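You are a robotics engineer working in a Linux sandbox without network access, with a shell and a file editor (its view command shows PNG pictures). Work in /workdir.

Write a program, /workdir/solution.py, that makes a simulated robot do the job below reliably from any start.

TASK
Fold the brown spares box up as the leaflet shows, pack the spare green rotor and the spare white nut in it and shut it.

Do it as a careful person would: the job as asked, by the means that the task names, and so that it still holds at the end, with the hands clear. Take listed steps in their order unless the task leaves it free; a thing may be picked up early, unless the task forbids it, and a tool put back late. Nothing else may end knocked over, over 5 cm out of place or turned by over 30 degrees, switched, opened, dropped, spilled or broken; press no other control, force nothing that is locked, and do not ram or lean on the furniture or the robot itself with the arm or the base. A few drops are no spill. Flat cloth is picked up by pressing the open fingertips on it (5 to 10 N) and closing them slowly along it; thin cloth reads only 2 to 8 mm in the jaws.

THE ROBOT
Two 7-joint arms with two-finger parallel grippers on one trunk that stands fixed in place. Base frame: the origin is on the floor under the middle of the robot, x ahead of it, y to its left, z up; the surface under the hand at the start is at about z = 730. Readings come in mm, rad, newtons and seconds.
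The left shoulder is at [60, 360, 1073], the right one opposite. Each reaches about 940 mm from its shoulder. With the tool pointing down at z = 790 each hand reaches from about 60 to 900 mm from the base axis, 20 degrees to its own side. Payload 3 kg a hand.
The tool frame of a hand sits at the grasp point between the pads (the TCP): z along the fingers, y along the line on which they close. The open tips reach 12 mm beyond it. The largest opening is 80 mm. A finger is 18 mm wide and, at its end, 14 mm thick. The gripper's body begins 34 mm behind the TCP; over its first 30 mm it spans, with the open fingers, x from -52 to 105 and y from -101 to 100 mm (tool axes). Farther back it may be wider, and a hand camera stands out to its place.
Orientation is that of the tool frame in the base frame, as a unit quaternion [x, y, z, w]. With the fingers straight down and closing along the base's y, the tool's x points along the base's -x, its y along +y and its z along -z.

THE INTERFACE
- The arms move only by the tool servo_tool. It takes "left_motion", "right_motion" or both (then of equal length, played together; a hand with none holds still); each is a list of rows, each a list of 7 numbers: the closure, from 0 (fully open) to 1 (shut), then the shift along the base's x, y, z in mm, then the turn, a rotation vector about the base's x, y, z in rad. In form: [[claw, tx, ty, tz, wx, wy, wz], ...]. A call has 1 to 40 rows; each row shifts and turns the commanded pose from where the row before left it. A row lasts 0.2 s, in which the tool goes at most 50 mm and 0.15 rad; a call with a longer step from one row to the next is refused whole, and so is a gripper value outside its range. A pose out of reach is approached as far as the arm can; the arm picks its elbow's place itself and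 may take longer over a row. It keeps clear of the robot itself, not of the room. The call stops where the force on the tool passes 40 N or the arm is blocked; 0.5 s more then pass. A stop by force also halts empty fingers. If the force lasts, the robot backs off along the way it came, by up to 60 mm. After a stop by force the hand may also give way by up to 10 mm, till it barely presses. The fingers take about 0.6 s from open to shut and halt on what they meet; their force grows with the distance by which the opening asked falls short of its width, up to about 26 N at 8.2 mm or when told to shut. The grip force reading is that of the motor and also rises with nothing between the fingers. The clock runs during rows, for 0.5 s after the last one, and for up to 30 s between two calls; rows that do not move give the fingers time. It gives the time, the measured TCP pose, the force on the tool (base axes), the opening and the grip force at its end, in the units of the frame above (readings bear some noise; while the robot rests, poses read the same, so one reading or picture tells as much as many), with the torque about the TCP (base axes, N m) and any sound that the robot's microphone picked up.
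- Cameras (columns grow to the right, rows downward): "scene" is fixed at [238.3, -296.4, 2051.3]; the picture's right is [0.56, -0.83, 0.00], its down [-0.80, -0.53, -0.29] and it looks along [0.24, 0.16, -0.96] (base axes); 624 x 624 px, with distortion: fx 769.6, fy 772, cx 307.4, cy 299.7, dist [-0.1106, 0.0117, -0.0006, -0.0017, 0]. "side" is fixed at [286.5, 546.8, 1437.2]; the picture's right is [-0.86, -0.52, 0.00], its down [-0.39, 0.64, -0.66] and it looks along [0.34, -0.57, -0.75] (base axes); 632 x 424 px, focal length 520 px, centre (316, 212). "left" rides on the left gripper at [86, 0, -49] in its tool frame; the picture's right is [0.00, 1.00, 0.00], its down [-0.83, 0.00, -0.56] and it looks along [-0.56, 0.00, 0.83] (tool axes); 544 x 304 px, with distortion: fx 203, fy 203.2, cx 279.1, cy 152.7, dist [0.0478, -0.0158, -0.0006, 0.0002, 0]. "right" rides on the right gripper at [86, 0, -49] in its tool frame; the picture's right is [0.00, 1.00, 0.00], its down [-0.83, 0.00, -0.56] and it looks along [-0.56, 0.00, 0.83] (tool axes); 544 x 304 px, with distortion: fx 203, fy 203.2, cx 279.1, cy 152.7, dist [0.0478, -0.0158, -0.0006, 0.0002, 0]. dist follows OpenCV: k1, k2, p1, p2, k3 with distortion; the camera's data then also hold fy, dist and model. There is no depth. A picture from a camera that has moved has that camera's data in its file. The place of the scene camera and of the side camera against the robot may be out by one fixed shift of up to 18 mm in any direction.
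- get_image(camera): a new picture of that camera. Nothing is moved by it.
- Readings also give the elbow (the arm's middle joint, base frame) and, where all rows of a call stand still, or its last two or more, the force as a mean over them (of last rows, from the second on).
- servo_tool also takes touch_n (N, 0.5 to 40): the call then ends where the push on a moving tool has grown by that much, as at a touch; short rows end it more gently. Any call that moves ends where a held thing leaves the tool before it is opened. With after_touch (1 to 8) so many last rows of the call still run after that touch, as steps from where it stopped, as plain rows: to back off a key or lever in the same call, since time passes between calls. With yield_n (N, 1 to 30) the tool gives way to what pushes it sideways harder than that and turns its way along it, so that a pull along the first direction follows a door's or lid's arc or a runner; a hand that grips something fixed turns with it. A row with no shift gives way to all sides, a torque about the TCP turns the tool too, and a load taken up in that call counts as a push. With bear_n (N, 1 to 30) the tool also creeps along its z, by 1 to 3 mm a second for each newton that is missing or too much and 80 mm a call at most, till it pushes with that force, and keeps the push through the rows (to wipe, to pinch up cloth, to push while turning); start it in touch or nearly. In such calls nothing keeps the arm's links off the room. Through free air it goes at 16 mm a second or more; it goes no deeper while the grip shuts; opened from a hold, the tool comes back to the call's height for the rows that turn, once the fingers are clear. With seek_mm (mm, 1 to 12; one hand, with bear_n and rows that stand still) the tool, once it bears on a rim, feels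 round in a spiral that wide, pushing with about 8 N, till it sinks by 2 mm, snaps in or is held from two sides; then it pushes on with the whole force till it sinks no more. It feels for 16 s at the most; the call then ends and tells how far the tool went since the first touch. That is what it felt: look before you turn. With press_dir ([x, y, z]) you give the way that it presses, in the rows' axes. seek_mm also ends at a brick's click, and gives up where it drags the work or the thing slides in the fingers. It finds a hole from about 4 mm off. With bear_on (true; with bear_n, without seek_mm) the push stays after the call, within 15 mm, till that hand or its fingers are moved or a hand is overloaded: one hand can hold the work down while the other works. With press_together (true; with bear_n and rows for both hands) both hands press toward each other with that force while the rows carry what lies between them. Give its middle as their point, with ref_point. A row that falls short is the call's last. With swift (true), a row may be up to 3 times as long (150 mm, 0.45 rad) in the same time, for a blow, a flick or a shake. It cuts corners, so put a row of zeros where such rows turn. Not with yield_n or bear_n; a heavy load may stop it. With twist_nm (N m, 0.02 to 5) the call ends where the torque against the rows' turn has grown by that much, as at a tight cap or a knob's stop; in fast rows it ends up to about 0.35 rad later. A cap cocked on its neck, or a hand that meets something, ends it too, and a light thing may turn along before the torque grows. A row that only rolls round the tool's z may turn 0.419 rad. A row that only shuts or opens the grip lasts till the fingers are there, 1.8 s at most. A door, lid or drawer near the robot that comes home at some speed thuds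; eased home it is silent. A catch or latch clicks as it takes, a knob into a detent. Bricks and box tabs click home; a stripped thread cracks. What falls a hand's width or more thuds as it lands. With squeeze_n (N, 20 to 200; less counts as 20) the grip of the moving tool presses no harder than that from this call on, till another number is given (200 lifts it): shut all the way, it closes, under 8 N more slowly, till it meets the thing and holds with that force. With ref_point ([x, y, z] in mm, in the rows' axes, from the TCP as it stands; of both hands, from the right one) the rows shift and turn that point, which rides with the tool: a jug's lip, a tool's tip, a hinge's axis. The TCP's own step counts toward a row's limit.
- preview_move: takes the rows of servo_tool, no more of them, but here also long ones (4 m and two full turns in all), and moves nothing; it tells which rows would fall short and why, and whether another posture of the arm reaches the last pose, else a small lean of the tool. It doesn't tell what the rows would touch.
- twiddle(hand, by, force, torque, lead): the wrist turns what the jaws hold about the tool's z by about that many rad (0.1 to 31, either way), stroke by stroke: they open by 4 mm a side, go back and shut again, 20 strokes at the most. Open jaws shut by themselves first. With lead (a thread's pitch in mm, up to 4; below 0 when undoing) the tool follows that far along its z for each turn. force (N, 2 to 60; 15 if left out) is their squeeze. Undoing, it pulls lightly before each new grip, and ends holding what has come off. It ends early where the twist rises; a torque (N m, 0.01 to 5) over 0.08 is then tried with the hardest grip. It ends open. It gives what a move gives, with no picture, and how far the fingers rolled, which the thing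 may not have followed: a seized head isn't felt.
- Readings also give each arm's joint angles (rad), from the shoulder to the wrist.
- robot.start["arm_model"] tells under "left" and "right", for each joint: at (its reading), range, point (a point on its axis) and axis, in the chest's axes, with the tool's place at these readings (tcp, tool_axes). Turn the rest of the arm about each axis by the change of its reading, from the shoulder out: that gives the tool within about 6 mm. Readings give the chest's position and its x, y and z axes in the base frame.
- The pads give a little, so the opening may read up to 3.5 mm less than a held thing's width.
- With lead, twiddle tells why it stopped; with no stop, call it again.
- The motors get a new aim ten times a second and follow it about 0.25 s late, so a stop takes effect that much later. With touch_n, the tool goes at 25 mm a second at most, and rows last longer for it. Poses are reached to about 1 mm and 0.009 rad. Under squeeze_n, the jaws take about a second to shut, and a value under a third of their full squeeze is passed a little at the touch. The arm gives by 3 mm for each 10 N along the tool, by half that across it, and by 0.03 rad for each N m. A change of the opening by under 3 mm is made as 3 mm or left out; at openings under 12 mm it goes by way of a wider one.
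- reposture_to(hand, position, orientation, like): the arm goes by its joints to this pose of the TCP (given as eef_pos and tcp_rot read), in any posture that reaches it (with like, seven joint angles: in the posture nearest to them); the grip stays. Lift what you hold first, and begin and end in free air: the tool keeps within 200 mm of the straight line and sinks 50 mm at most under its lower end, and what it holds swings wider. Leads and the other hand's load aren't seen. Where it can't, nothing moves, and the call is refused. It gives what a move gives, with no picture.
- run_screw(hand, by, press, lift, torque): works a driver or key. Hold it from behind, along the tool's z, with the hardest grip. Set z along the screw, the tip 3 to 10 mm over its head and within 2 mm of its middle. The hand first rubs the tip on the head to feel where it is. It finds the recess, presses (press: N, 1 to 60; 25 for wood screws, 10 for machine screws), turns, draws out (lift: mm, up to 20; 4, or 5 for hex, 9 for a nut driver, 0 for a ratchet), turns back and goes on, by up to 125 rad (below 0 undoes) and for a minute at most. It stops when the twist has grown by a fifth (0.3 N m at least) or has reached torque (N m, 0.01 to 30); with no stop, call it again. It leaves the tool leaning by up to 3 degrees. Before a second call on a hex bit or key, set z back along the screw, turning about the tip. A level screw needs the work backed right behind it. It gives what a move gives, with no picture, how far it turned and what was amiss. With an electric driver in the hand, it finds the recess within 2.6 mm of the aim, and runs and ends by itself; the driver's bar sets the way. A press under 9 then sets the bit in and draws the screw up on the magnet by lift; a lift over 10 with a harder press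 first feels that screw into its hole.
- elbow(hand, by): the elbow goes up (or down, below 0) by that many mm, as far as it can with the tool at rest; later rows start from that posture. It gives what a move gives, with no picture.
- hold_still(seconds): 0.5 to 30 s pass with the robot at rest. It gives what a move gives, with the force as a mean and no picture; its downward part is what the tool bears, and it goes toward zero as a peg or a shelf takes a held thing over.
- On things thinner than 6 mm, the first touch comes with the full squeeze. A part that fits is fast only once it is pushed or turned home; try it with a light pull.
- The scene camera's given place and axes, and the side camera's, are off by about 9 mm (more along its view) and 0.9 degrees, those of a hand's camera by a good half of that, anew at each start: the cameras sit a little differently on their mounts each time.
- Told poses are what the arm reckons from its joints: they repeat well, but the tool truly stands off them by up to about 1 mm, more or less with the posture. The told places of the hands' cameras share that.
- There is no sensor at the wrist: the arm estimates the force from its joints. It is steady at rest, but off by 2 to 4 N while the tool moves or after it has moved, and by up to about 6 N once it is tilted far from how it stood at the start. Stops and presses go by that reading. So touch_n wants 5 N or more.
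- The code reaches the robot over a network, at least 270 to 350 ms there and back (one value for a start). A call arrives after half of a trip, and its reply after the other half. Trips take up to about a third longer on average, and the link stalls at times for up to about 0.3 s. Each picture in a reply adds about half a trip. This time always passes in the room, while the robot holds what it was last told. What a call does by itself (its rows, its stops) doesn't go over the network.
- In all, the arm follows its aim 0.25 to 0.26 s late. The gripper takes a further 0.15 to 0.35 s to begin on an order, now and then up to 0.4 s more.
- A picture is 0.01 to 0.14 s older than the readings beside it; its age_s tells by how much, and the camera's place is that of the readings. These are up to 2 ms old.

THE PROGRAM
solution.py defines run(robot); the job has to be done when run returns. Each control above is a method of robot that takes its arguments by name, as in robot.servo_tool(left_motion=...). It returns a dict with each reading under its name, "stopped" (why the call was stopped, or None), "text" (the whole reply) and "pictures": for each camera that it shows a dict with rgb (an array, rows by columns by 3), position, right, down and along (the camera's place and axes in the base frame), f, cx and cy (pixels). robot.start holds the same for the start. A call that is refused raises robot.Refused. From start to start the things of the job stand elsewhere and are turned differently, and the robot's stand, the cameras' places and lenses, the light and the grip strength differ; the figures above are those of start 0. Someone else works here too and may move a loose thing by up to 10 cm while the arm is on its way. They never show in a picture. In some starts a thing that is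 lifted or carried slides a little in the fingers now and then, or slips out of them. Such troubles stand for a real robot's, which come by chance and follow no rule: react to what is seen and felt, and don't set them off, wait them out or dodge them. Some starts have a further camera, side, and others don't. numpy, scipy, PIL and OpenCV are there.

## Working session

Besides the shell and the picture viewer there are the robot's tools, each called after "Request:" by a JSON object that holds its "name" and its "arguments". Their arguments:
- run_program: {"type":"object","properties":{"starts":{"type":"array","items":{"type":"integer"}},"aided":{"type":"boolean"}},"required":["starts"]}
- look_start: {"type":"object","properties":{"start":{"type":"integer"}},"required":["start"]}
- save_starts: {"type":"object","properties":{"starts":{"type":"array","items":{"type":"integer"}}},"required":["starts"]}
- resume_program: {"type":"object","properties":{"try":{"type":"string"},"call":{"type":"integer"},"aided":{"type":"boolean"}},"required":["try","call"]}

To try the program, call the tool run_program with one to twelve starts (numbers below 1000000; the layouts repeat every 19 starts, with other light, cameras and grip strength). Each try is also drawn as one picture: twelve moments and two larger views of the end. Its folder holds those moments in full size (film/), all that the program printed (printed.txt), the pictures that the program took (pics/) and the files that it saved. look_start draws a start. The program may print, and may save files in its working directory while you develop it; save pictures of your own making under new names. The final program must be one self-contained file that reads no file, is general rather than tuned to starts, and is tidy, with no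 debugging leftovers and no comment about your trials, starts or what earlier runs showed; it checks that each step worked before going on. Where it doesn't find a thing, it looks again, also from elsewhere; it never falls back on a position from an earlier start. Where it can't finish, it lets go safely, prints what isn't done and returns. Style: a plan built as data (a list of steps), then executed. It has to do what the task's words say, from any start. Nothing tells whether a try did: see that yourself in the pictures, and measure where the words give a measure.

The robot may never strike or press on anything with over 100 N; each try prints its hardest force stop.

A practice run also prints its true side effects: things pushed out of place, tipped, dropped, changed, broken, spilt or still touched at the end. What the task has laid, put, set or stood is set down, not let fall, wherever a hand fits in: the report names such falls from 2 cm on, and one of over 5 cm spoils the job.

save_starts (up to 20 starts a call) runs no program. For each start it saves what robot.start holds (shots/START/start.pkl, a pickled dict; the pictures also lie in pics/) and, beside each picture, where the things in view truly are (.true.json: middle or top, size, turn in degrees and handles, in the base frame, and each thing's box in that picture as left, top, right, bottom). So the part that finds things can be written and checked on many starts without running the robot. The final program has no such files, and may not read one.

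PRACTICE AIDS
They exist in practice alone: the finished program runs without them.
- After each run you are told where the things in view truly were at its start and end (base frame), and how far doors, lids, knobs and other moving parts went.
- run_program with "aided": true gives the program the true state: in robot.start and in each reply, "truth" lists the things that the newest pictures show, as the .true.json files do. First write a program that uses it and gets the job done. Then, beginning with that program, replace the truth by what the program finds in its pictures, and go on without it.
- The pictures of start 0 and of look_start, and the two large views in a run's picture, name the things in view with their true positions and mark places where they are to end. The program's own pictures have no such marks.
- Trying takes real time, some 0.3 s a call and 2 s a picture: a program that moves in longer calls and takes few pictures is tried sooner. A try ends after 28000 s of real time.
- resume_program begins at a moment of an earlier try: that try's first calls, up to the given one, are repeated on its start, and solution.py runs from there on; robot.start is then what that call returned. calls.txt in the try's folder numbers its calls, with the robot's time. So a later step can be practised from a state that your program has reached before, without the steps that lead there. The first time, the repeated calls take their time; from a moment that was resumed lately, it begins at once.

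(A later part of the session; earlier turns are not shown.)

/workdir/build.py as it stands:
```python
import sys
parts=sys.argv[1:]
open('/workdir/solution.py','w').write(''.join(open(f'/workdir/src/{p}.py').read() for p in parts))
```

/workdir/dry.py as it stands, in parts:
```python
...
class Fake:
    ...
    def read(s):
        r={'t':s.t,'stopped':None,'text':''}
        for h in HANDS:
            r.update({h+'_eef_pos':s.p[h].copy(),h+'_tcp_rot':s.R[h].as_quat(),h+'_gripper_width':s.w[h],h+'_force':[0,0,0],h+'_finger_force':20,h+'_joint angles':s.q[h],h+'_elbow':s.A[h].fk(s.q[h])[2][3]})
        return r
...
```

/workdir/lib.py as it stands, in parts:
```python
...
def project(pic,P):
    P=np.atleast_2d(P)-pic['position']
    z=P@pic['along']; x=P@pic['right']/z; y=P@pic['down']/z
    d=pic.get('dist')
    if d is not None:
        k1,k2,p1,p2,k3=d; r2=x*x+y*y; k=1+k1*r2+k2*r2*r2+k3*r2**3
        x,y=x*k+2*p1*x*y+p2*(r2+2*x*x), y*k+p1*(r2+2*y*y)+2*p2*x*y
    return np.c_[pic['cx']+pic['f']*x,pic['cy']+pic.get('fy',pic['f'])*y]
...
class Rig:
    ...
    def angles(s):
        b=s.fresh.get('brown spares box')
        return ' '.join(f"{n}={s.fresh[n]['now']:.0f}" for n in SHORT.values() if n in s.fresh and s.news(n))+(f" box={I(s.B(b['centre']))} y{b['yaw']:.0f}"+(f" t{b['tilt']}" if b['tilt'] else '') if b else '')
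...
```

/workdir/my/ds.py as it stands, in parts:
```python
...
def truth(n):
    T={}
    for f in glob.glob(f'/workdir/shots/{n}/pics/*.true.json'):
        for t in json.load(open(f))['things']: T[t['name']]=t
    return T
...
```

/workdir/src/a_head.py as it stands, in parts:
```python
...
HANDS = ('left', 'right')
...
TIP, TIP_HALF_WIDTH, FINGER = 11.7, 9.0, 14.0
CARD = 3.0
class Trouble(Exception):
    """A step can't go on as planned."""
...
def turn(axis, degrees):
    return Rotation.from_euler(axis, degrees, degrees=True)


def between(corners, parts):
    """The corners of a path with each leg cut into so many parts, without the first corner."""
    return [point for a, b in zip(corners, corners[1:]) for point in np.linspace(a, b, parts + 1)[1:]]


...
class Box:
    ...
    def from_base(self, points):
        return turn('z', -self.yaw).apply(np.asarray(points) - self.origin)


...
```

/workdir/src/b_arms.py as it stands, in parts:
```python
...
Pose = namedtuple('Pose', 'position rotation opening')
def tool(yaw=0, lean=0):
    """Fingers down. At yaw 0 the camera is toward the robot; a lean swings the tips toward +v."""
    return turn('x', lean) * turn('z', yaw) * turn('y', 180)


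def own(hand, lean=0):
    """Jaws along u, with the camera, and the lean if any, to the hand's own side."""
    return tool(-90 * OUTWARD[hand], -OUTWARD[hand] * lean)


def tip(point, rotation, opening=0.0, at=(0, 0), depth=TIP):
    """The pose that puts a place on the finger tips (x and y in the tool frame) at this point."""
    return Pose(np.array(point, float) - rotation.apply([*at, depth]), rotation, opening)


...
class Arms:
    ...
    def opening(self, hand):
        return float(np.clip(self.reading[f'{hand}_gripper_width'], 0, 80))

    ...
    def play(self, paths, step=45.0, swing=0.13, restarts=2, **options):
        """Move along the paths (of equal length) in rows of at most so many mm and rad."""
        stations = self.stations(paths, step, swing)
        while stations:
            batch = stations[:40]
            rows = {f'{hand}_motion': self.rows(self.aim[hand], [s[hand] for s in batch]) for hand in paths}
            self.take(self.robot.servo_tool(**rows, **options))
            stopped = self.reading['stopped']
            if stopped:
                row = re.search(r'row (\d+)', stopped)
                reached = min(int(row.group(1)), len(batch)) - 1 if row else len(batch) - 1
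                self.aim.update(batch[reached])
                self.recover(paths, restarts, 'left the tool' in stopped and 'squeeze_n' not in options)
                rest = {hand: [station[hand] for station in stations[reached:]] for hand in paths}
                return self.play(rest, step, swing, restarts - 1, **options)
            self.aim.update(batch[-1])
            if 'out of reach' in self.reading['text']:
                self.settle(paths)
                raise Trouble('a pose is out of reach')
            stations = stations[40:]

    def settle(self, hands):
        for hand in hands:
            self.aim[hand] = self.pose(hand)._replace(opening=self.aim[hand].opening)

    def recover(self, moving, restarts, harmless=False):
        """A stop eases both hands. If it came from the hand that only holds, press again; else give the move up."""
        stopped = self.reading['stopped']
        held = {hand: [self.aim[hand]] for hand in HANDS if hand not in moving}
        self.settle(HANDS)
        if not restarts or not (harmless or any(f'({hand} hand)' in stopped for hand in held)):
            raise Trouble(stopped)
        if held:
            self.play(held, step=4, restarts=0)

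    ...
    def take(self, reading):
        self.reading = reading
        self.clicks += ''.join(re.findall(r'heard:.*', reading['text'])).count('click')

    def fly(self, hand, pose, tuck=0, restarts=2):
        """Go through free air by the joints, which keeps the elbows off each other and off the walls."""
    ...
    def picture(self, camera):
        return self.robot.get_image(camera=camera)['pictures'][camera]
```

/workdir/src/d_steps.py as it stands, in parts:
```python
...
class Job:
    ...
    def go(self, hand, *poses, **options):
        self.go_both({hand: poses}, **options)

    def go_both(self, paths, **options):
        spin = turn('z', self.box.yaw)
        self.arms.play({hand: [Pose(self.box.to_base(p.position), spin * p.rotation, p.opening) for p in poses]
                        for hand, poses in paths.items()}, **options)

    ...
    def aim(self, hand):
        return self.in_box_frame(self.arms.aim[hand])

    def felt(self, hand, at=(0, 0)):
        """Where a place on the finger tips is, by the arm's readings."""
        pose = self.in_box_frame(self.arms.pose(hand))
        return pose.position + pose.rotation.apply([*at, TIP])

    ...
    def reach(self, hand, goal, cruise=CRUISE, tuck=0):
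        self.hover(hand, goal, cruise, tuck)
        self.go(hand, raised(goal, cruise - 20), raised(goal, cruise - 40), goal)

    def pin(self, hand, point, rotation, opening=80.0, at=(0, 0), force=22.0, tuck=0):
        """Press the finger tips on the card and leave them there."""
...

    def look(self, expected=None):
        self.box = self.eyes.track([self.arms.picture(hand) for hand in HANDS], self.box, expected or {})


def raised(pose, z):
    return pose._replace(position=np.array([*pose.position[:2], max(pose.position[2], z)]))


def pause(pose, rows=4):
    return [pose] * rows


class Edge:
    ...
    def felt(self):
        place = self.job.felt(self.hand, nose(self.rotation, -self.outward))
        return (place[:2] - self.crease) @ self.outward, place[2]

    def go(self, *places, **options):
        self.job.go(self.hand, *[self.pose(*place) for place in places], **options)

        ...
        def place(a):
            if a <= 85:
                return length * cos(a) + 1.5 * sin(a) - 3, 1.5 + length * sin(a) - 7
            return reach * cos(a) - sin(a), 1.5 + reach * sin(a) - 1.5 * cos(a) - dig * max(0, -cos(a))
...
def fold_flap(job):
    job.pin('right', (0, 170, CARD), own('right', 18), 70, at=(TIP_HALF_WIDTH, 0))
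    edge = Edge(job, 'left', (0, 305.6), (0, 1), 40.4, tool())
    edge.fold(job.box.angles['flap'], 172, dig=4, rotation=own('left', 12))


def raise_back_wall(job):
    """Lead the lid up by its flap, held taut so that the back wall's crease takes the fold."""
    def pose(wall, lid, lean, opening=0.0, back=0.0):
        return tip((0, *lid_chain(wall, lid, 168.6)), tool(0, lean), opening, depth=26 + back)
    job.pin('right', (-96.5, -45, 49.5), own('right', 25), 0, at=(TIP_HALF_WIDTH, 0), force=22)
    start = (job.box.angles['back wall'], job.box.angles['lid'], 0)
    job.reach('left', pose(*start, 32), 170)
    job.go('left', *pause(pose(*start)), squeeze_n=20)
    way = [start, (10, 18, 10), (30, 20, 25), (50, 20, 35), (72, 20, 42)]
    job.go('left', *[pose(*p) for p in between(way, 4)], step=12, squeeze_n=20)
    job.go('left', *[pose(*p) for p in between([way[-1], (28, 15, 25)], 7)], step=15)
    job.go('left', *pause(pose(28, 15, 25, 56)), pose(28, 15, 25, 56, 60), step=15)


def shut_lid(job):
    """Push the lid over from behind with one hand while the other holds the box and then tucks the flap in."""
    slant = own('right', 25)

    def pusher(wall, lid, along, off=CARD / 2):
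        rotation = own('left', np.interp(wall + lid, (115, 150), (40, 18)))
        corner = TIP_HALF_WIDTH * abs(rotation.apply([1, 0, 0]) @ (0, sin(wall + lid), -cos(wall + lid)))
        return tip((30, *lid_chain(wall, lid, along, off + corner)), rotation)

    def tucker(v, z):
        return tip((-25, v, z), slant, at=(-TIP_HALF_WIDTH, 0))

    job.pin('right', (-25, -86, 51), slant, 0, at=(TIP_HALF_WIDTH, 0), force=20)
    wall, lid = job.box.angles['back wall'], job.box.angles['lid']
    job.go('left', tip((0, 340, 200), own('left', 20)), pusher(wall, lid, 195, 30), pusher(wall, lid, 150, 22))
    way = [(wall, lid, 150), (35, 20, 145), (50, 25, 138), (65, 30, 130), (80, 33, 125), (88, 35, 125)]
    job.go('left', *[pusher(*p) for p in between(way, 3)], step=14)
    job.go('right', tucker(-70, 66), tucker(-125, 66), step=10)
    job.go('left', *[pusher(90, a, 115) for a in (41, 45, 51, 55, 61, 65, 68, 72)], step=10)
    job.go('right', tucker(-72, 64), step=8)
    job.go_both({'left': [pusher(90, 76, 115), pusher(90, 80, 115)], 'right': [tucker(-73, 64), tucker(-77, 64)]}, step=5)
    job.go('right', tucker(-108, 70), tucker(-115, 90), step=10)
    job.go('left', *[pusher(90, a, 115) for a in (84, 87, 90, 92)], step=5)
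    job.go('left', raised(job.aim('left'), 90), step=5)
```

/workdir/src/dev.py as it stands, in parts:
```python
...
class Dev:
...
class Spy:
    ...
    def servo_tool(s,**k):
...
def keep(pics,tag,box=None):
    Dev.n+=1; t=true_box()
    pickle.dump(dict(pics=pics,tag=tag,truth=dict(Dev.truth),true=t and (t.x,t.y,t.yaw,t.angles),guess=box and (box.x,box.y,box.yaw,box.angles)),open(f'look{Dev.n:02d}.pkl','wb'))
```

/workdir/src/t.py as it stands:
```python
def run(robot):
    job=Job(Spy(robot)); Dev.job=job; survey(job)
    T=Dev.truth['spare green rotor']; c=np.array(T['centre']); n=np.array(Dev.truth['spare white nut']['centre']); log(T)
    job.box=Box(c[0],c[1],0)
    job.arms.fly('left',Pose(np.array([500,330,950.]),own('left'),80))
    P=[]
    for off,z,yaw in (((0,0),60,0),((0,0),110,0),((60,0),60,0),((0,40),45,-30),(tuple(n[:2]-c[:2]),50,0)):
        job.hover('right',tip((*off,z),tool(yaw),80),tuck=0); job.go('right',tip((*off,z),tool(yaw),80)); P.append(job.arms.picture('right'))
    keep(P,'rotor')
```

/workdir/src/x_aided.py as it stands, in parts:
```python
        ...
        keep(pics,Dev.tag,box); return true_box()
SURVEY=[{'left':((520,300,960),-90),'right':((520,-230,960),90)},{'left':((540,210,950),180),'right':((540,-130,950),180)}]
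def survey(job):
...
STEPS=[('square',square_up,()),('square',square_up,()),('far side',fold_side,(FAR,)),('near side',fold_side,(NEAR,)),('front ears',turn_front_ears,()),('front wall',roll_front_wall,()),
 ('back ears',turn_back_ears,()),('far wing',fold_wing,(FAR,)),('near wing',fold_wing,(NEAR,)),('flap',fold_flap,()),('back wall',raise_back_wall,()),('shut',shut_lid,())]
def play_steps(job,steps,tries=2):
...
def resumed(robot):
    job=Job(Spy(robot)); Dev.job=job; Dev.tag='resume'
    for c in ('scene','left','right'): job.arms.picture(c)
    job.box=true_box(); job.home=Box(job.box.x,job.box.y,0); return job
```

Request:
{"name": "run_program", "arguments": {"starts": [3], "aided": true}}

```text
start 3: the program ran to its end; ended at 45 s after 29 calls; force stops 0; side effects: none; picture: runs/074_start3/film.png
truly, at the start (base frame, mm): brown spares box middle [588.0, -5.0, 731.0], turned 2.0 degrees; spare green rotor middle [538.0, -287.0, 746.0], turned 46.0 degrees; brown spares box inside top [588.0, -3.0, 733.0], turned 2.0 degrees; spare white nut middle [558.0, -381.0, 743.0], turned 16.0 degrees; brown spares box right back ear middle [704.0, 113.0, 731.0], turned to 0.0 degrees (shut 90.0, open 0.0); brown spares box right lid wing middle [690.0, 224.0, 731.0], turned to 0.0 degrees (shut 90.0, open 0.0); brown spares box back wall middle [584.0, 109.0, 731.0], turned to -0.0 degrees (shut 90.0, open 0.0); brown spares box right side middle [709.0, 0.0, 731.0], turned to 0.0 degrees (shut 90.0, open 0.0); brown spares box lid middle [579.0, 217.0, 731.0], turned to 0.0 degrees (shut 90.0, open 0.0); grey tray middle [541.0, -321.0, 735.0], turned 16.0 degrees; spares box leaflet middle [969.0, 38.0, 863.0], turned -84.0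 degrees; brown spares box lid flap middle [575.0, 320.0, 731.0], turned to 0.0 degrees (shut 90.0, open 0.0); brown spares box left front ear middle [472.0, -124.0, 731.0], turned to -0.0 degrees (shut 90.0, open 0.0); brown spares box left back ear middle [463.0, 103.0, 731.0], turned to 0.0 degrees (shut 90.0, open 0.0); brown spares box inner wall middle [595.0, -172.0, 731.0], turned to -0.0 degrees (shut 90.0, open 0.0); brown spares box left lid wing middle [469.0, 215.0, 731.0], turned to 0.0 degrees (shut 90.0, open 0.0)
truly, at the end (base frame, mm): brown spares box middle [588.0, -5.0, 731.0], turned 2.0 degrees; spare green rotor middle [538.0, -287.0, 746.0], turned 46.0 degrees; brown spares box inside top [588.0, -3.0, 733.0], turned 2.0 degrees; spare white nut middle [558.0, -381.0, 743.0], turned 16.0 degrees; grey tray middle [541.0, -321.0, 735.0], turned 16.0 degrees; brown spares box inner wall middle [595.0, -172.0, 731.0], turned to -0.0 degrees (shut 90.0, open 0.0); brown spares box lid flap middle [575.0, 320.0, 731.0], turned to 0.0 degrees (shut 90.0, open 0.0); brown spares box wall top middle [594.0, -145.0, 731.0], turned to -0.0 degrees (shut 90.0, open 0.0); brown spares box left lid wing middle [469.0, 215.0, 731.0], turned to 0.0 degrees (shut 90.0, open 0.0); brown spares box lid middle [579.0, 217.0, 731.0], turned to 0.0 degrees (shut 90.0, open 0.0); brown spares box front wall middle [592.0, -118.0, 731.0], turned to -0.0 degrees (shut 90.0, open 0.0); brown spares box left front ear middle [472.0, -124.0, 731.0], turned to -0.0 degrees (shut 90.0, open 0.0); brown spares box right lid wing middle [690.0, 224.0, 731.0], turned to 0.0 degrees (shut 90.0, open 0.0); brown spares box right front ear middle [713.0, -115.0, 731.0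], turned to -0.0 degrees (shut 90.0, open 0.0); brown spares box left back ear middle [463.0, 103.0, 731.0], turned to 0.0 degrees (shut 90.0, open 0.0); brown spares box back wall middle [584.0, 109.0, 731.0], turned to -0.0 degrees (shut 90.0, open 0.0)
truly, parts that move: brown spares box right back ear turns from 90 (shut) to 0 (open) degrees: 0 at the start, 0 to 0 on the way, 0 at the end; brown spares box right lid wing turns from 90 (shut) to 0 (open) degrees: 0 at the start, 0 to 0 on the way, 0 at the end; brown spares box back wall turns from 90 (shut) to 0 (open) degrees: -0 at the start, -0 to -0 on the way, -0 at the end; brown spares box right side turns from 90 (shut) to 0 (open) degrees: 0 at the start, 0 to 0 on the way, 0 at the end; brown spares box lid turns from 90 (shut) to 0 (open) degrees: 0 at the start, 0 to 0 on the way, 0 at the end; brown spares box lid flap turns from 90 (shut) to 0 (open) degrees: 0 at the start, 0 to 0 on the way, 0 at the end; brown spares box left front ear turns from 90 (shut) to 0 (open) degrees: -0 at the start, -0 to -0 on the way, -0 at the end; brown spares box left back ear turns from 90 (shut) to 0 (open) degrees: 0 at the start, 0 to 0 on the way, 0 at the end
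```

```bash
cd /workdir && python3 - <<'E'
import pickle,glob,cv2,numpy as np,sys
from lib import project
d=sorted(glob.glob('runs/*'))[-1]; L=pickle.load(open(d+'/look02.pkl','rb'))
c=np.array(L['truth']['spare green rotor']['centre']); n=np.array(L['truth']['spare white nut']['centre']); out=[]
for i,p in enumerate(L['pics']):
    q=project(p,np.array([n if i==4 else c]))[0]; r=75
    im=cv2.getRectSubPix(p['rgb'],(2*r,2*r),tuple(map(float,q))); out.append(cv2.resize(im,None,fx=3.5,fy=3.5,interpolation=cv2.INTER_CUBIC))
    print(np.round(p['position']-c),np.round(q))
out.append(cv2.resize(L['pics'][1]['rgb'],(525,525)))
cv2.imwrite('my/a.png',np.vstack([np.hstack(out[:3]),np.hstack(out[3:])])[...,::-1])
E
```

```text
[-86.  -1. 104.] [279. 171.]
[-86.  -0. 155.] [278. 135.]
[-26.   0. 105.] [277.  78.]
[-75.  83.  90.] [226. 210.]
[-66. -94.  95.] [279. 178.]
```

View /workdir/my/a.png

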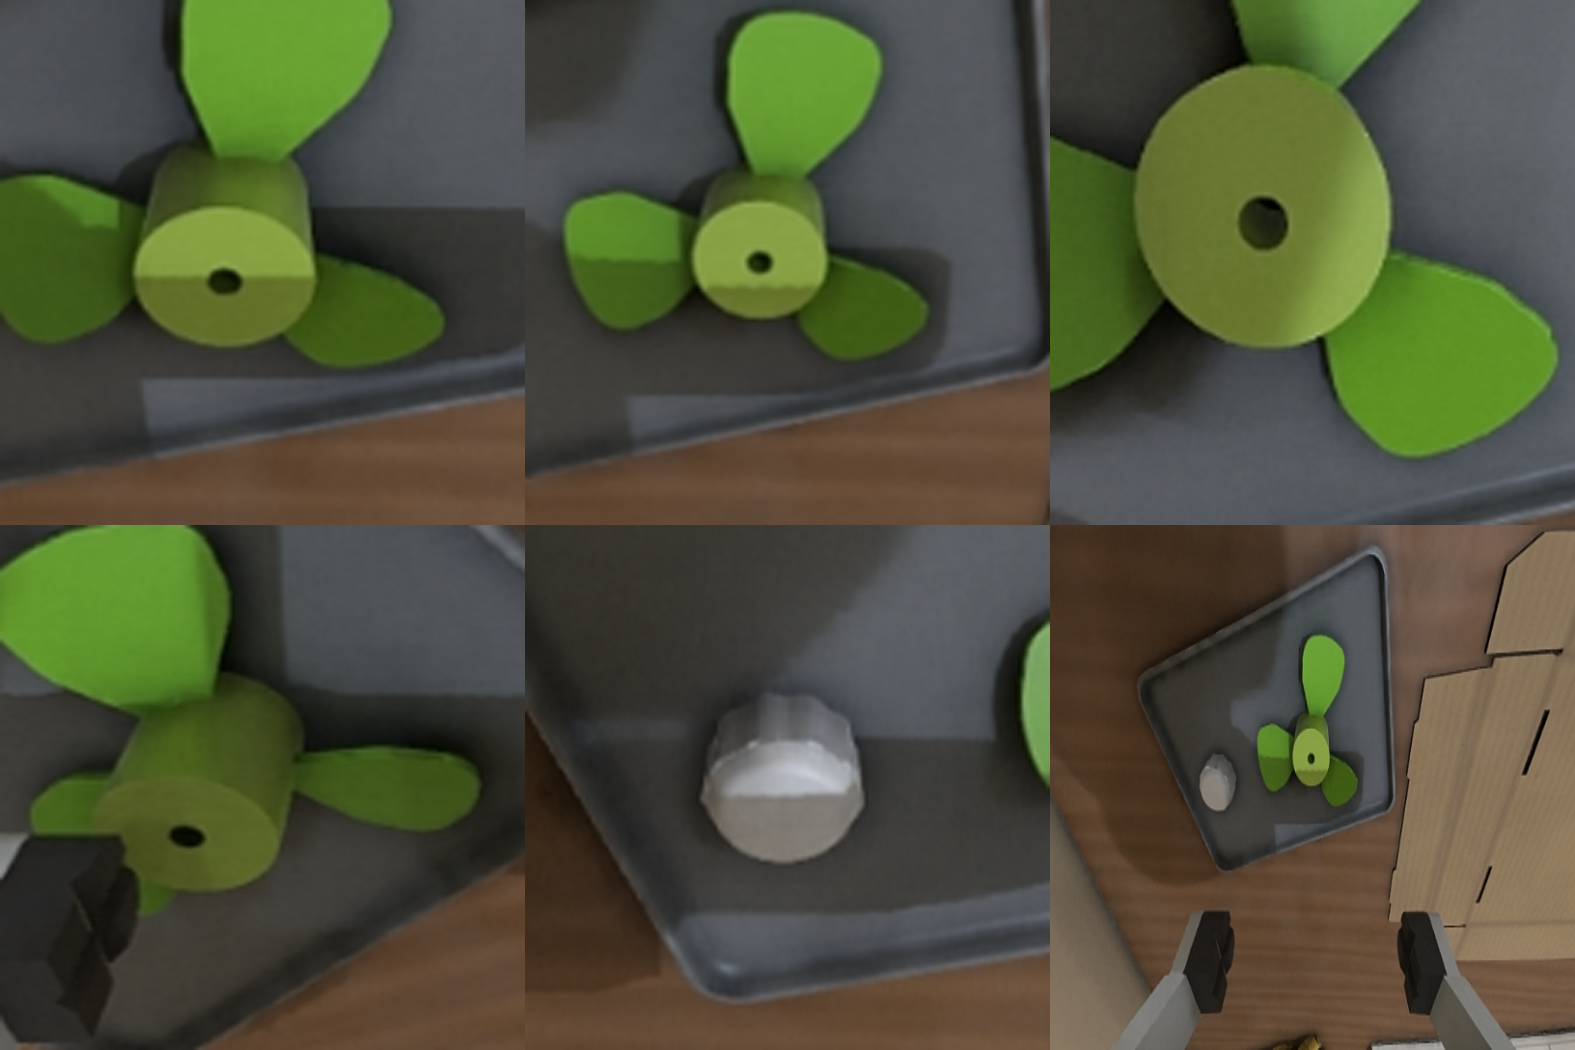

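```bash
cd /workdir && python3 - <<'E'
s=open('src/b_arms.py').read()
s=s.replace('''    def settle(self, hands):''','''    def touch(self, hand, depth):
        """Sink slowly by at most so many mm; tells whether the hand met something."""
        self.take(self.robot.servo_tool(**{f'{hand}_motion': [[1 - self.aim[hand].opening / 80, 0, 0, -2, 0, 0, 0]]
                                           * round(depth / 2)}, touch_n=6))
        self.settle(HANDS)
        return bool(self.reading['stopped'])

    def settle(self, hands):''')
open('src/b_arms.py','w').write(s)
s=open('src/d_steps.py').read()
a=s.index("def shut_lid")
s=s[:a]+'''Spare = namedtuple('Spare', 'name width height grip place')
ROTOR = Spare('rotor', 32, 24, 11, (-24, 2))
NUT = Spare('nut', 28, 18, 11, (58, 2))


def pack(job, spare):
    """Feel for the spare's top, take it by its sides and set it down in the box."""
    hand, rotation, wide = 'right', turn('z', -job.box.yaw) * tool(-90), spare.width + 22

    def pose(place, z, opening=0.0):
        return tip((*place[:2], z), rotation, opening)
    found = job.box.from_base(job.find(spare))
    job.reach(hand, pose(found, spare.height + 18))
    if not job.arms.touch(hand, 22):
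        raise Trouble(f'the {spare.name} is not where it was seen')
    top = job.felt(hand)[2]
    job.go(hand, pose(found, top + 8), *pause(pose(found, top + 8, wide)), pose(found, top - spare.grip, wide), step=8)
    job.go(hand, *pause(pose(found, top - spare.grip), 6), squeeze_n=20)
    if abs(job.arms.opening(hand) - spare.width) > 10:
        raise Trouble(f'the fingers missed the {spare.name}')
    down = CARD + spare.height - spare.grip
    job.go(hand, pose(found, down + 62), pose(spare.place, down + 62), pose(spare.place, down + 12), step=20, squeeze_n=20)
    job.arms.touch(hand, 18)
    rest = job.aim(hand)
    job.go(hand, *pause(rest._replace(opening=wide)), raised(rest, 80)._replace(opening=wide), step=15)


'''+s[a:]
s=s.replace('''    def look(self, expected=None):''','''    def find(self, spare):
        return self.eyes.find(self, spare)

    def look(self, expected=None):''')
open('src/d_steps.py','w').write(s)
s=open('src/x_aided.py').read()
s=s.replace("SURVEY=[",'''    def find(s,job,spare):
        name={'rotor':'spare green rotor','nut':'spare white nut'}[spare.name]; P=[]
        c=np.array(Dev.truth[name]['centre'])
        for dy in (30,-50):
            job.arms.fly('right',Pose(np.array([c[0],max(c[1]+dy,-440),890.]),tool(-90),80)); P.append(job.arms.picture('right'))
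        keep(P,spare.name,job.box); return np.array(Dev.truth[name]['centre'])
SURVEY=[''')
s=s.replace("('shut',shut_lid,())","('rotor',pack,(ROTOR,)),('nut',pack,(NUT,)),('shut',shut_lid,())")
open('src/x_aided.py','w').write(s)
open('src/t.py','w').write('''def run(robot):
    job=resumed(robot)
    play_steps(job,STEPS[7:])
''')
E
python3 build.py a_head b_arms d_steps dev x_aided t; tail -3 runs/073_start0/calls.txt; head -3 runs/073_start0/calls.txt
```

```text
152 290.6 s servo_tool
153 290.9 s get_image
154 291.4 s get_image
1 4.3 s reposture_to
2 7.5 s reposture_to
3 7.8 s get_image
```

Request:
{"name": "resume_program", "arguments": {"try": "073_start0", "call": 154, "aided": true}}

```text
start 0: the program ran to its end; ended at 643 s after 166 calls; force stops 2, the hardest at 40 N; side effects: none; picture: runs/075_start0/film.png
truly, at the start (base frame, mm): brown spares box middle [541.0, -29.0, 731.0], turned -7.0 degrees; spare green rotor middle [562.0, -396.0, 746.0], turned -139.0 degrees; brown spares box inside top [541.0, -27.0, 733.0], turned -7.0 degrees; spare white nut middle [550.0, -301.0, 743.0], turned -169.0 degrees; brown spares box right side middle [661.0, -43.0, 731.0], turned to 0.0 degrees (shut 90.0, open 0.0); brown spares box right back ear middle [674.0, 69.0, 731.0], turned to 0.0 degrees (shut 90.0, open 0.0); brown spares box back wall middle [554.0, 83.0, 731.0], turned to -0.0 degrees (shut 90.0, open 0.0); brown spares box right front ear middle [647.0, -157.0, 731.0], turned to -0.0 degrees (shut 90.0, open 0.0); brown spares box front wall middle [528.0, -142.0, 731.0], turned to -0.0 degrees (shut 90.0, open 0.0); brown spares box wall top middle [525.0, -169.0, 731.0], turned to -0.0 degrees (shut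 90.0, open 0.0); brown spares box left side middle [421.0, -15.0, 731.0], turned to 0.0 degrees (shut 90.0, open 0.0); brown spares box right lid wing middle [677.0, 181.0, 731.0], turned to 0.0 degrees (shut 90.0, open 0.0); spares box leaflet middle [903.0, -4.0, 863.0], turned -87.0 degrees; brown spares box lid middle [567.0, 191.0, 731.0], turned to 0.0 degrees (shut 90.0, open 0.0); brown spares box inner wall middle [521.0, -196.0, 731.0], turned to 0.0 degrees (shut 90.0, open 0.0); brown spares box left back ear middle [435.0, 97.0, 731.0], turned to 0.0 degrees (shut 90.0, open 0.0)
truly, at the end (base frame, mm): brown spares box middle [508.0, -17.0, 731.0], turned -6.0 degrees; spare green rotor middle [457.0, -8.0, 745.0], turned -140.0 degrees; brown spares box inside top [508.0, -16.0, 733.0], turned -6.0 degrees; spare white nut middle [563.0, -17.0, 742.0], turned -170.0 degrees; brown spares box wall top middle [498.0, -103.0, 780.0], turned to 87.6 degrees (shut 90.0, open 0.0); brown spares box front wall middle [498.0, -106.0, 756.0], turned to 89.4 degrees (shut 90.0, open 0.0); brown spares box inner wall middle [499.0, -99.0, 756.0], turned to 91.6 degrees (shut 90.0, open 0.0); brown spares box right front ear middle [565.0, -110.0, 756.0], turned to 89.6 degrees (shut 90.0, open 0.0); brown spares box lid flap middle [515.0, 47.0, 929.0], turned to 92.0 degrees (shut 90.0, open 0.0); brown spares box right side middle [604.0, -28.0, 756.0], turned to 89.3 degrees (shut 90.0, open 0.0); brown spares box lid middle [519.0, 83.0, 851.0], turned to 50.4 degrees (shut 90.0, open 0.0); brown spares box left side middle [412.0, -6.0, 756.0], turned to 89.3 degrees (shut 90.0, open 0.0); brown spares box right lid wing middle [608.0, 54.0, 851.0],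 turned to 90.8 degrees (shut 90.0, open 0.0); brown spares box left lid wing middle [426.0, 75.0, 851.0], turned to 90.7 degrees (shut 90.0, open 0.0); brown spares box back wall middle [520.0, 86.0, 750.0], turned to 51.7 degrees (shut 90.0, open 0.0); brown spares box right back ear middle [587.0, 61.0, 756.0], turned to 88.2 degrees (shut 90.0, open 0.0)
truly, parts that move: brown spares box right side turns from 90 (shut) to 0 (open) degrees: 0 at the start, 0 to 136.9 on the way, 89.3 at the end; brown spares box right back ear turns from 90 (shut) to 0 (open) degrees: 0 at the start, -3.4 to 172 on the way, 88.2 at the end; brown spares box back wall turns from 90 (shut) to 0 (open) degrees: -0 at the start, -0 to 90.5 on the way, 51.7 at the end; brown spares box right front ear turns from 90 (shut) to 0 (open) degrees: -0 at the start, -3.5 to 129.7 on the way, 89.6 at the end; brown spares box front wall turns from 90 (shut) to 0 (open) degrees: -0 at the start, -0 to 90.6 on the way, 89.4 at the end; brown spares box wall top turns from 90 (shut) to 0 (open) degrees: -0 at the start, -0.8 to 92.5 on the way, 87.6 at the end; brown spares box left side turns from 90 (shut) to 0 (open) degrees: 0 at the start, 0 to 142.4 on the way, 89.3 at the end; brown spares box right lid wing turns from 90 (shut) to 0 (open) degrees: 0 at the start, 0 to 172 on the way, 90.8 at the end
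```

```bash
cd /workdir && C=170 my/L | grep -v "engage.*|$"
```

```text
/workdir/runs/075_start0
== far wing
[298] reach  R -15,174,24 e 0,-1,-1 F 0,0,-2 w69.9 | FW=89 WT=88 IW=92 RS=89 RF=90 RB=89 LS=89 LF=90 LB=89
[299] pin  R -16,174,17 e 0,2,8 F 0,-2,11 w69.7 |
[300] pin  R -16,174,17 e 1,2,12 F 0,-2,16 w69.7 |
[311] engage  L 143,273,15 e 3,2,1 F 8,-1,-2 | RW=3
[314] pry  L 118,270,48 e 0,0,0 F -1,-1,0 | RW=25
[316] pry  L 154,270,48 e 1,0,0 F -2,-2,1 |
[317] sweep  L 151,270,17 e 0,0,0 F -2,-1,0 |
[322] sweep  L 70,270,20 e 2,0,4 F 2,-2,8 | RW=172
[325] sweep  L 117,270,83 e 0,0,0 F -1,-1,-1 | RW=91
  -> FW=89 WT=88 IW=92 RS=89 RF=90 RB=89 RW=91 LS=89 LF=90 LB=89 at 495,18 y-4.7 clicks 0
== near wing
[340] pin  R 15,173,17 e 1,1,9 F -2,-4,13 w69.7 |
[341] pin  R 15,173,17 e 1,1,11 F -1,-3,18 w69.7 |
TROUBLE stopped in row 1 (left hand): the force on the tool passed its limit at 40 N (th
  -> FW=89 WT=88 IW=92 RS=89 RF=90 RB=89 RW=91 LS=89 LF=90 LB=89 at 495,18 y-4.7 clicks 0
== near wing
[368] pin  R 14,174,17 e 1,1,8 F -2,-2,12 w69.9 |
[369] pin  R 14,174,17 e 1,2,11 F -2,0,14 w69.9 |
[384] pry  L -120,271,48 e -2,0,0 F -8,1,3 (r F 4,-1,16) | LW=59
[385] pry  L -152,271,48 e 0,0,0 F -2,0,1 | LW=27
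[387] sweep  L -151,270,17 e 0,-1,0 F -2,-2,0 |
[392] sweep  L -69,269,19 e -1,-1,4 F -10,-3,14 | LW=172
[395] sweep  L -116,270,82 e 0,0,0 F -1,-2,-1 | LW=91
  -> FW=89 WT=88 IW=92 RS=89 RF=90 RB=89 RW=91 LS=89 LF=90 LB=89 LW=91 at 495,17 y-5.1 clicks 0
== flap
[410] pin  R -1,174,17 e 1,1,8 F -4,-4,12 w69.9 |
[411] pin  R -1,174,17 e 1,2,12 F -3,-5,19 w69.9 |
[425] pry  L 0,336,48 e 0,3,2 F -2,4,5 | FL=62
[426] pry  L 0,366,48 e 0,-1,1 F -1,-1,1 | FL=28
[430] sweep  L 0,362,16 e 0,0,0 F -2,-1,0 |
[435] sweep  L 1,281,20 e 1,1,7 F 1,0,3 (r F -2,0,-3) stopped in row 18 (left hand): the force on the tool passed its limit at 40 N | FL=169
TROUBLE stopped in row 18 (left hand): the force on the tool passed its limit at 40 N (t
[436] lift_off  L 0,362,124 e -1,0,-1 F -2,-2,0 R 0,173,124 e 0,0,-1 F -2,-1,-4 w69.9 | FL=89 box=0,-13 y0
[443] stand_back  L 16,300,192 e 1,0,0 F -1,-1,0 R 15,-140,192 e 0,0,0 F 0,-1,-3 | box=0,-13 y0
  -> FW=89 WT=88 IW=92 FL=89 RS=89 RF=90 RB=89 RW=91 LS=89 LF=90 LB=89 LW=91 at 494,4 y-5.1 clicks 0
== flap
[450] pin  R -1,174,17 e 1,1,8 F -1,-3,13 w69.9 |
[451] pin  R -1,174,17 e 1,1,10 F 0,-3,16 w69.9 |
[459] sweep  L 1,364,44 e 1,-1,-1 F -1,-2,2 |
[463] sweep  L 1,285,18 e 1,1,5 F -3,4,14 | FL=172
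[466] sweep  L 0,332,80 e 0,0,0 F -1,-1,1 | FL=95
  -> FW=89 WT=88 IW=92 FL=95 RS=89 RF=90 RB=89 RW=91 LS=89 LF=90 LB=89 LW=91 at 494,3 y-5.1 clicks 0
== back wall
[481] pin  R -97,-43,64 e 1,1,8 F -2,-2,20 |
[488] raise_back_wall  L 0,305,27 e 0,0,0 F -1,-4,-2 w2.9 | FL=90
[496] raise_back_wall  L 0,81,235 e 0,0,0 F -1,1,2 w2.9 | BW=79 LID=11 FL=42
[500] raise_back_wall  L 0,244,163 e 0,0,0 F -1,1,1 w2.9 | BW=38 LID=2 FL=75
[503] raise_back_wall  L 1,218,216 e 1,0,-1 F 0,-1,0 w56.2 | BW=26 LID=-1
  -> FW=89 WT=88 IW=92 BW=26 FL=75 RS=89 RF=90 RB=89 RW=91 LS=89 LF=90 LB=89 LW=91 at 493,2 y-5.1 clicks 0
== rotor
[533] touch  R 104,-391,40 e 0,0,9 F 0,1,-1 stopped in row 9 (right hand): the force on the tool changed by as much as was asked; the commanded pose now l |
[536] pack  R 104,-390,29 e 0,0,-1 F -3,-1,-1 w54.0 |
[539] pack  R 104,-390,29 e 0,0,-1 F -2,-1,-2 w29.3 |
[545] pack  R -24,1,39 e 0,-1,-1 F -1,-1,-3 w29.3 |
[548] touch  R -24,2,28 e 0,0,6 F 0,-1,-1 w29.3 stopped in row 8 (right hand): the force on the tool changed by as much as was asked; the commanded pose now l |
[551] pack  R -23,1,80 e 0,0,0 F -1,0,-3 w54.3 |
  -> FW=89 WT=88 IW=92 BW=26 FL=75 RS=89 RF=90 RB=89 RW=91 LS=89 LF=90 LB=89 LW=91 at 493,2 y-5.1 clicks 0
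== nut
[575] touch  R 84,-297,34 e 0,0,9 F 0,-1,-2 stopped in row 10 (right hand): the force on the tool changed by as much as was asked; the commanded pose now  |
[578] pack  R 83,-296,23 e -1,0,0 F -1,1,0 w50.0 |
[581] pack  R 83,-296,23 e -1,0,0 F -1,1,1 w26.6 |
[586] pack  R 59,2,34 e 1,0,0 F 0,-1,0 w26.6 |
[588] touch  R 59,2,27 e 1,0,11 F -1,-1,-2 w26.4 stopped in row 7 (right hand): the force on the tool changed by as much as was asked; the commanded pose now l | box=3,-1
[591] pack  R 58,2,80 e -1,0,0 F -2,-2,-5 w49.6 | box=14,-2 y2
[593] lift_off  L 17,380,192 e 0,0,0 F -2,1,0 R 58,2,125 e -1,0,0 F -1,1,-4 w49.6 | box=14,-2 y2
[600] stand_back  L 17,301,192 e 0,1,0 F -1,-2,2 R 17,-140,192 e 0,0,0 F -1,-1,-4 | box=14,-2 y2
  -> FW=89 WT=88 IW=92 BW=25 FL=75 RS=89 RF=90 RB=89 RW=91 LS=89 LF=90 LB=89 LW=91 at 507,-1 y-3.5 clicks 0
== shut
[606] pin  R -27,-84,66 e 0,1,8 F -8,-1,20 |
[609] shut_lid  L 29,289,64 e -1,0,0 F -3,0,2 w16.1 |
[616] shut_lid  L 30,34,167 e 0,0,1 F -2,0,2 | BW=90 LID=31 box=1,0 y0 t1
[618] shut_lid  R -25,-138,73 e 0,0,0 F 0,1,-4 | LID=29 box=1,-6 y-1
[621] shut_lid  L 30,-17,98 e 0,-1,1 F -1,-1,1 | LID=69 box=1,-13 y-1
[624] shut_lid  (l F -1,-1,5) R -25,-85,70 e 0,0,-1 F 0,0,-6 | FL=120 box=2,-14 y-2 R:body-LID-6 R:body-FL-6
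[625] shut_lid  L 31,-20,87 e 1,0,4 F -3,3,8 R -25,-90,70 e 0,0,-1 F 0,-1,-6 | LID=76 FL=126 box=2,-13 y-2
[628] shut_lid  (l F -3,0,1) R -25,-128,96 e 0,0,0 F 0,0,-5 | LID=78 FL=96 box=2,-13 y-2
[630] shut_lid  L 30,-22,63 e 0,0,2 F -1,-2,3 | LID=91 FL=92 box=2,-13 y-2
[632] shut_lid  L 30,-22,91 e 0,0,1 F -1,-1,2 | BW=87 LID=78 box=2,-15 y-3
[634] lift_off  L 30,57,125 e 0,-1,0 F -2,0,2 R -25,-128,125 e 0,1,0 F 0,0,-3 | BW=65 LID=59 box=2,-16 y-3
[642] stand_back  L 3,300,192 e 0,0,0 F -1,-2,1 R 3,-140,192 e 0,0,0 F -1,-1,-4 | BW=52 LID=50 box=2,-16 y-3
  -> FW=89 WT=88 IW=92 BW=52 LID=50 FL=92 RS=89 RF=90 RB=88 RW=91 LS=89 LF=90 LB=88 LW=91 at 508,-17 y-6.3 clicks 0
```

```bash
cd /workdir && grep -B3 "TROUBLE" runs/075_start0/log.txt | cut -c1-200 | head -4; for r in 066 067 068; do echo $r; cut -c1-175 runs/${r}_start*/log.txt | tail -16; done
```

```text
[346] engage  L -125,270,16 e 0,0,4 F -4,-2,15 |
[348] engage  L -153,270,16 e 0,0,0 F -2,-1,0 |
[349] engage  L -152,271,14 e 1,0,0 F -4,1,1 w9.1 (r F -2,-1,0) stopped in row 1 (left hand): the force on the tool passed its limit at 40 N |
TROUBLE stopped in row 1 (left hand): the force on the tool passed its limit at 40 N (th
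066
[444] holder off  R -25,-138,74 e 0,0,1 F 1,0,-3 |  box=-1,-3,1 y-2  elbow-440
[446] 45  L 30,16,144 e 0,0,0 F -2,0,2 | BW=90 LID=43 box=-1,-5,1 y-3  elbow-439
[447] 55  L 30,1,129 e 0,0,0 F -2,-1,2 | LID=53 box=-2,-5,1 y-3  elbow-439
[448] 65  L 30,-10,111 e 0,0,-1 F -2,-1,3 | LID=63 box=-1,-7,1 y-3  elbow-439
[450] 72  L 29,-16,97 e -1,0,-1 F -2,-3,2 | LID=70 box=-1,-7,1 y-3  elbow-439
[452] tuck  R -25,-85,70 e 0,0,0 F 1,0,-6 | LID=69 FL=114 box=0,-7,1 y-4  R:body-LID0 R:body-FL0
[454] 80  L 30,-20,85 e 0,1,1 F -2,0,2 R -25,-90,71 e 0,0,0 F -1,-1,-3 | LID=78 FL=118 box=0,-7,1 y-5  R:fing-LID-1 R:fing-FL-0
[456] away  R -25,-128,97 e 0,0,0 F -1,-1,-3 | LID=79 FL=96 box=0,-6,1 y-5  elbow-444
[457] 84  L 30,-21,76 e 0,1,-1 F -2,-2,2 | LID=84 FL=94 box=0,-6,1 y-5  elbow-445
[458] 87  L 30,-22,70 e 0,0,-1 F -1,-1,1 | LID=87 FL=92 box=0,-7,1 y-5  elbow-445
[460] 90  L 30,-22,64 e 0,0,-1 F -2,-2,2 | LID=91 FL=90 box=0,-7,1 y-5  elbow-445
[461] 92  L 30,-22,62 e 0,1,0 F -2,0,3 | LID=92 FL=88 box=0,-7,1 y-5  elbow-445
[462] up  L 30,-22,70 e 0,0,-1 F 0,0,1 | LB=89 BW=87 box=0,-7,1 y-5  elbow-445
[463] up  L 30,-23,85 e 0,0,-1 F -1,-1,0 |  box=0,-7,1 y-5  elbow-445
[465] up  L 30,-21,115 e 0,1,-1 F -3,-2,1 |  box=0,-7,1 y-5  elbow-445
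 box=0,-7,1 y-5
067
[470]   R -19,-234,150 e -6,205,-70 F 0,0,-3 the right forearm leant on something, up to 87 N stopped in row 5 (right hand): the arm was blocked; the commanded pose is now the
[472]   L 30,135,235 e 0,0,-1 F -1,-1,-1 |  box=0,0,1 y-5  elbow-489
068
[472]   R -25,-180,172 e 0,0,0 F -1,1,-2 |  box=0,0,1 y-5 
[104.9, -319.2, 1393.8] [-0.098, -0.089, 0.585, 2.669, 0.096, 0.553, -1.08]
[473]   R -25,-230,172 e 0,0,0 F -1,0,-2 |  box=0,0,1 y-5 
[86.9, -323.1, 1395.8] [-0.117, -0.155, 0.508, 2.744, 0.148, 0.543, -1.223]
[475]   R -25,-279,172 e 0,1,0 F -1,1,-3 |  box=0,0,1 y-5 
[72.8, -328.0, 1398.0] [-0.145, -0.209, 0.421, 2.803, 0.166, 0.539, -1.356]
[476]   R -25,-329,172 e 0,1,0 F -2,2,-3 |  box=0,0,1 y-5 
[64.8, -333.9, 1397.9] [-0.187, -0.241, 0.332, 2.843, 0.154, 0.536, -1.478]
[478]   L 30,136,236 e -1,-1,1 F -2,-1,1 |  box=0,0,1 y-5 
[487] 52  L 0,-64,65 e 0,0,1 F -1,0,0 |  box=0,0,1 y-5 
[488] 49  L 0,-65,62 e 0,-1,1 F -1,-1,-1 | LID=93 FL=87 box=0,0,1 y-5 
[490] 47  L 0,-65,60 e 0,-1,2 F -2,0,2 |  box=0,-1,1 y-5 
[492] 45  L -1,-65,58 e -1,-1,2 F -1,-2,2 | LID=94 FL=86 box=0,-1,1 y-5 
[493] 43  L 0,-65,58 e 0,-1,4 F -3,1,6 |  box=0,-1,1 y-5 
[495]   L -1,-65,156 e -1,-1,1 F -3,-2,0 |  box=0,-1,2 y-6 
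{'BW': 87.5, 'LID': 94.2, 'FL': 85.5, 'FW': 89.4, 'WT': 90.4}
```

```bash
cd /workdir && python3 - <<'E'
s=open('src/b_arms.py').read()
s=s.replace("self.recover(paths, restarts, 'left the tool' in stopped and 'squeeze_n' not in options)","self.recover(paths, restarts, 'squeeze_n' not in options if 'left the tool' in stopped else step <= 12)")
s=s.replace('''"""A stop eases both hands. If it came from the hand that only holds, press again; else give the move up."""''','''"""A stop eases both hands: press the holding one down again if the move is worth another try."""''')
open('src/b_arms.py','w').write(s)
s=open('src/d_steps.py').read()
s=s.replace("job.box.angles['flap'], 172, dig=4,","job.box.angles['flap'], 140, dig=2,")
s=s.replace("(-24, 2))","(-24, 0))").replace("(58, 2))","(46, 55))").replace("rest._replace(opening=wide)), raised(rest, 80)._replace(opening=wide)","loose), raised(loose, 80)").replace("    rest = job.aim(hand)\n","    loose = job.aim(hand)._replace(opening=spare.width + 10)\n")
s=s.replace("job.reach('left', pose(*start, 32), 170)","job.reach('left', pose(*start, 56), 170)")
a=s.index("    def tucker(v, z):")
s=s[:a]+'''    def tucker(v, z):
        return tip((-15, v, z), slant, 60, at=(-TIP_HALF_WIDTH, 0))

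    job.pin('right', (-15, -86, 51), slant, 60, at=(TIP_HALF_WIDTH, 0), force=20, tuck=30)
    wall, lid = job.box.angles['back wall'], job.box.angles['lid']
    job.go('left', tip((0, 340, 200), own('left', 20)), pusher(wall, lid, 195, 30), pusher(wall, lid, 150, 22))
    way = [(wall, lid, 150), (35, 20, 145), (50, 25, 138), (65, 30, 130), (80, 33, 125), (88, 35, 125)]
    job.go('left', *[pusher(*p) for p in between(way, 3)], step=14)
    job.go('right', tucker(-78, 66), tucker(-108, 66), tucker(-108, 34), tucker(-91, 34), step=10)
    job.go('left', *[pusher(90, a, 115) for a in (41, 45, 51, 55, 61, 65)], step=10)
    job.go('right', tucker(-100, 34), tucker(-125, 64), step=10)
    job.go('left', *[pusher(90, a, 115) for a in (68, 72)], step=10)
    job.go('right', tucker(-76, 64), step=8)
    job.go_both({'left': [pusher(90, 76, 115), pusher(90, 80, 115)], 'right': [tucker(-77, 64), tucker(-79, 64)]}, step=5)
    job.go('right', tucker(-108, 70), tucker(-115, 90), step=10)
    job.go('left', *[pusher(90, a, 115) for a in (84, 87, 90, 92)], step=5)
    job.go('left', raised(job.aim('left'), 90), step=5)
'''
open('src/d_steps.py','w').write(s)
s=open('src/x_aided.py').read()
s=s.replace("('back wall',raise_back_wall,()),('rotor',pack,(ROTOR,)),('nut',pack,(NUT,)),","('rotor',pack,(ROTOR,)),('nut',pack,(NUT,)),('back wall',raise_back_wall,()),")
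open('src/x_aided.py','w').write(s)
open('src/t.py','w').write('''def run(robot):
    job=resumed(robot)
    play_steps(job,STEPS[9:])
''')
E
python3 build.py a_head b_arms d_steps dev x_aided t; grep -n "stand_back" runs/075_start0/log.txt | sed -n 3,4p | cut -c1-40; awk '$2>401 && $2<407' runs/075_start0/calls.txt
```

```text
59:[403] stand_back  L 16,300,192 e 1,0,
80:[443] stand_back  L 16,300,192 e 1,0,
214 402.7 s servo_tool
215 403.1 s get_image
216 403.6 s get_image
217 406.5 s reposture_to
```

Request:
{"name": "resume_program", "arguments": {"try": "075_start0", "call": 216, "aided": true}}

```text
start 0: the program ran to its end; ended at 574 s after 84 calls; force stops 2, the hardest at 40 N; side effects: none; picture: runs/076_start0/film.png
truly, at the start (base frame, mm): brown spares box middle [541.0, -29.0, 731.0], turned -7.0 degrees; spare green rotor middle [562.0, -396.0, 746.0], turned -139.0 degrees; brown spares box inside top [541.0, -27.0, 733.0], turned -7.0 degrees; spare white nut middle [550.0, -301.0, 743.0], turned -169.0 degrees; brown spares box right side middle [661.0, -43.0, 731.0], turned to 0.0 degrees (shut 90.0, open 0.0); brown spares box right back ear middle [674.0, 69.0, 731.0], turned to 0.0 degrees (shut 90.0, open 0.0); brown spares box back wall middle [554.0, 83.0, 731.0], turned to -0.0 degrees (shut 90.0, open 0.0); brown spares box right front ear middle [647.0, -157.0, 731.0], turned to -0.0 degrees (shut 90.0, open 0.0); brown spares box front wall middle [528.0, -142.0, 731.0], turned to -0.0 degrees (shut 90.0, open 0.0); brown spares box wall top middle [525.0, -169.0, 731.0], turned to -0.0 degrees (shut 90.0, open 0.0); brown spares box left side middle [421.0, -15.0, 731.0], turned to 0.0 degrees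 (shut 90.0, open 0.0); brown spares box right lid wing middle [677.0, 181.0, 731.0], turned to 0.0 degrees (shut 90.0, open 0.0); spares box leaflet middle [903.0, -4.0, 863.0], turned -87.0 degrees; brown spares box lid middle [567.0, 191.0, 731.0], turned to 0.0 degrees (shut 90.0, open 0.0); brown spares box inner wall middle [521.0, -196.0, 731.0], turned to 0.0 degrees (shut 90.0, open 0.0); brown spares box left back ear middle [435.0, 97.0, 731.0], turned to 0.0 degrees (shut 90.0, open 0.0)
truly, at the end (base frame, mm): brown spares box middle [685.0, -290.0, 738.0], turned -4.0 degrees; spare green rotor middle [733.0, -45.0, 748.0], turned -17.0 degrees; brown spares box inside top [685.0, -288.0, 739.0], turned -4.0 degrees; spare white nut middle [746.0, -219.0, 744.0], turned -168.0 degrees; brown spares box left side middle [589.0, -283.0, 767.0], turned to 89.0 degrees (shut 90.0, open 0.0); brown spares box left back ear middle [622.0, -196.0, 765.0], turned to 84.0 degrees (shut 90.0, open 0.0); brown spares box left front ear middle [613.0, -371.0, 767.0], turned to 89.6 degrees (shut 90.0, open 0.0); brown spares box wall top middle [682.0, -375.0, 787.0], turned to 87.5 degrees (shut 90.0, open 0.0); brown spares box inner wall middle [681.0, -371.0, 764.0], turned to 91.6 degrees (shut 90.0, open 0.0); grey tray middle [562.0, -362.0, 735.0], turned -169.0 degrees; brown spares box front wall middle [680.0, -378.0, 763.0], turned to 89.4 degrees (shut 90.0, open 0.0); brown spares box back wall middle [692.0, -176.0, 737.0], turned to 0.5 degrees (shut 90.0, open 0.0); brown spares box lid flap middle [706.0, 21.0, 755.0], turned to 72.6 degrees (shut 90.0, open 0.0); brown spares box right back ear middle [761.0, -205.0, 757.0], turned to 83.6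 degrees (shut 90.0, open 0.0); brown spares box right side middle [782.0, -296.0, 757.0], turned to 89.0 degrees (shut 90.0, open 0.0); brown spares box left lid wing middle [609.0, -60.0, 760.0], turned to 90.8 degrees (shut 90.0, open 0.0)
truly, parts that move: brown spares box right side turns from 90 (shut) to 0 (open) degrees: 0 at the start, 0 to 89.1 on the way, 89 at the end; brown spares box right back ear turns from 90 (shut) to 0 (open) degrees: 0 at the start, 0 to 89.3 on the way, 83.6 at the end; brown spares box back wall turns from 90 (shut) to 0 (open) degrees: -0 at the start, -4.4 to 4.1 on the way, 0.5 at the end; brown spares box right front ear turns from 90 (shut) to 0 (open) degrees: -0 at the start, -0 to 89.6 on the way, 89.6 at the end; brown spares box front wall turns from 90 (shut) to 0 (open) degrees: -0 at the start, -0 to 89.4 on the way, 89.4 at the end; brown spares box wall top turns from 90 (shut) to 0 (open) degrees: -0 at the start, -0 to 87.5 on the way, 87.5 at the end; brown spares box left side turns from 90 (shut) to 0 (open) degrees: 0 at the start, 0 to 89.1 on the way, 89 at the end; brown spares box right lid wing turns from 90 (shut) to 0 (open) degrees: 0 at the start, 0 to 172 on the way, 90.8 at the end
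```

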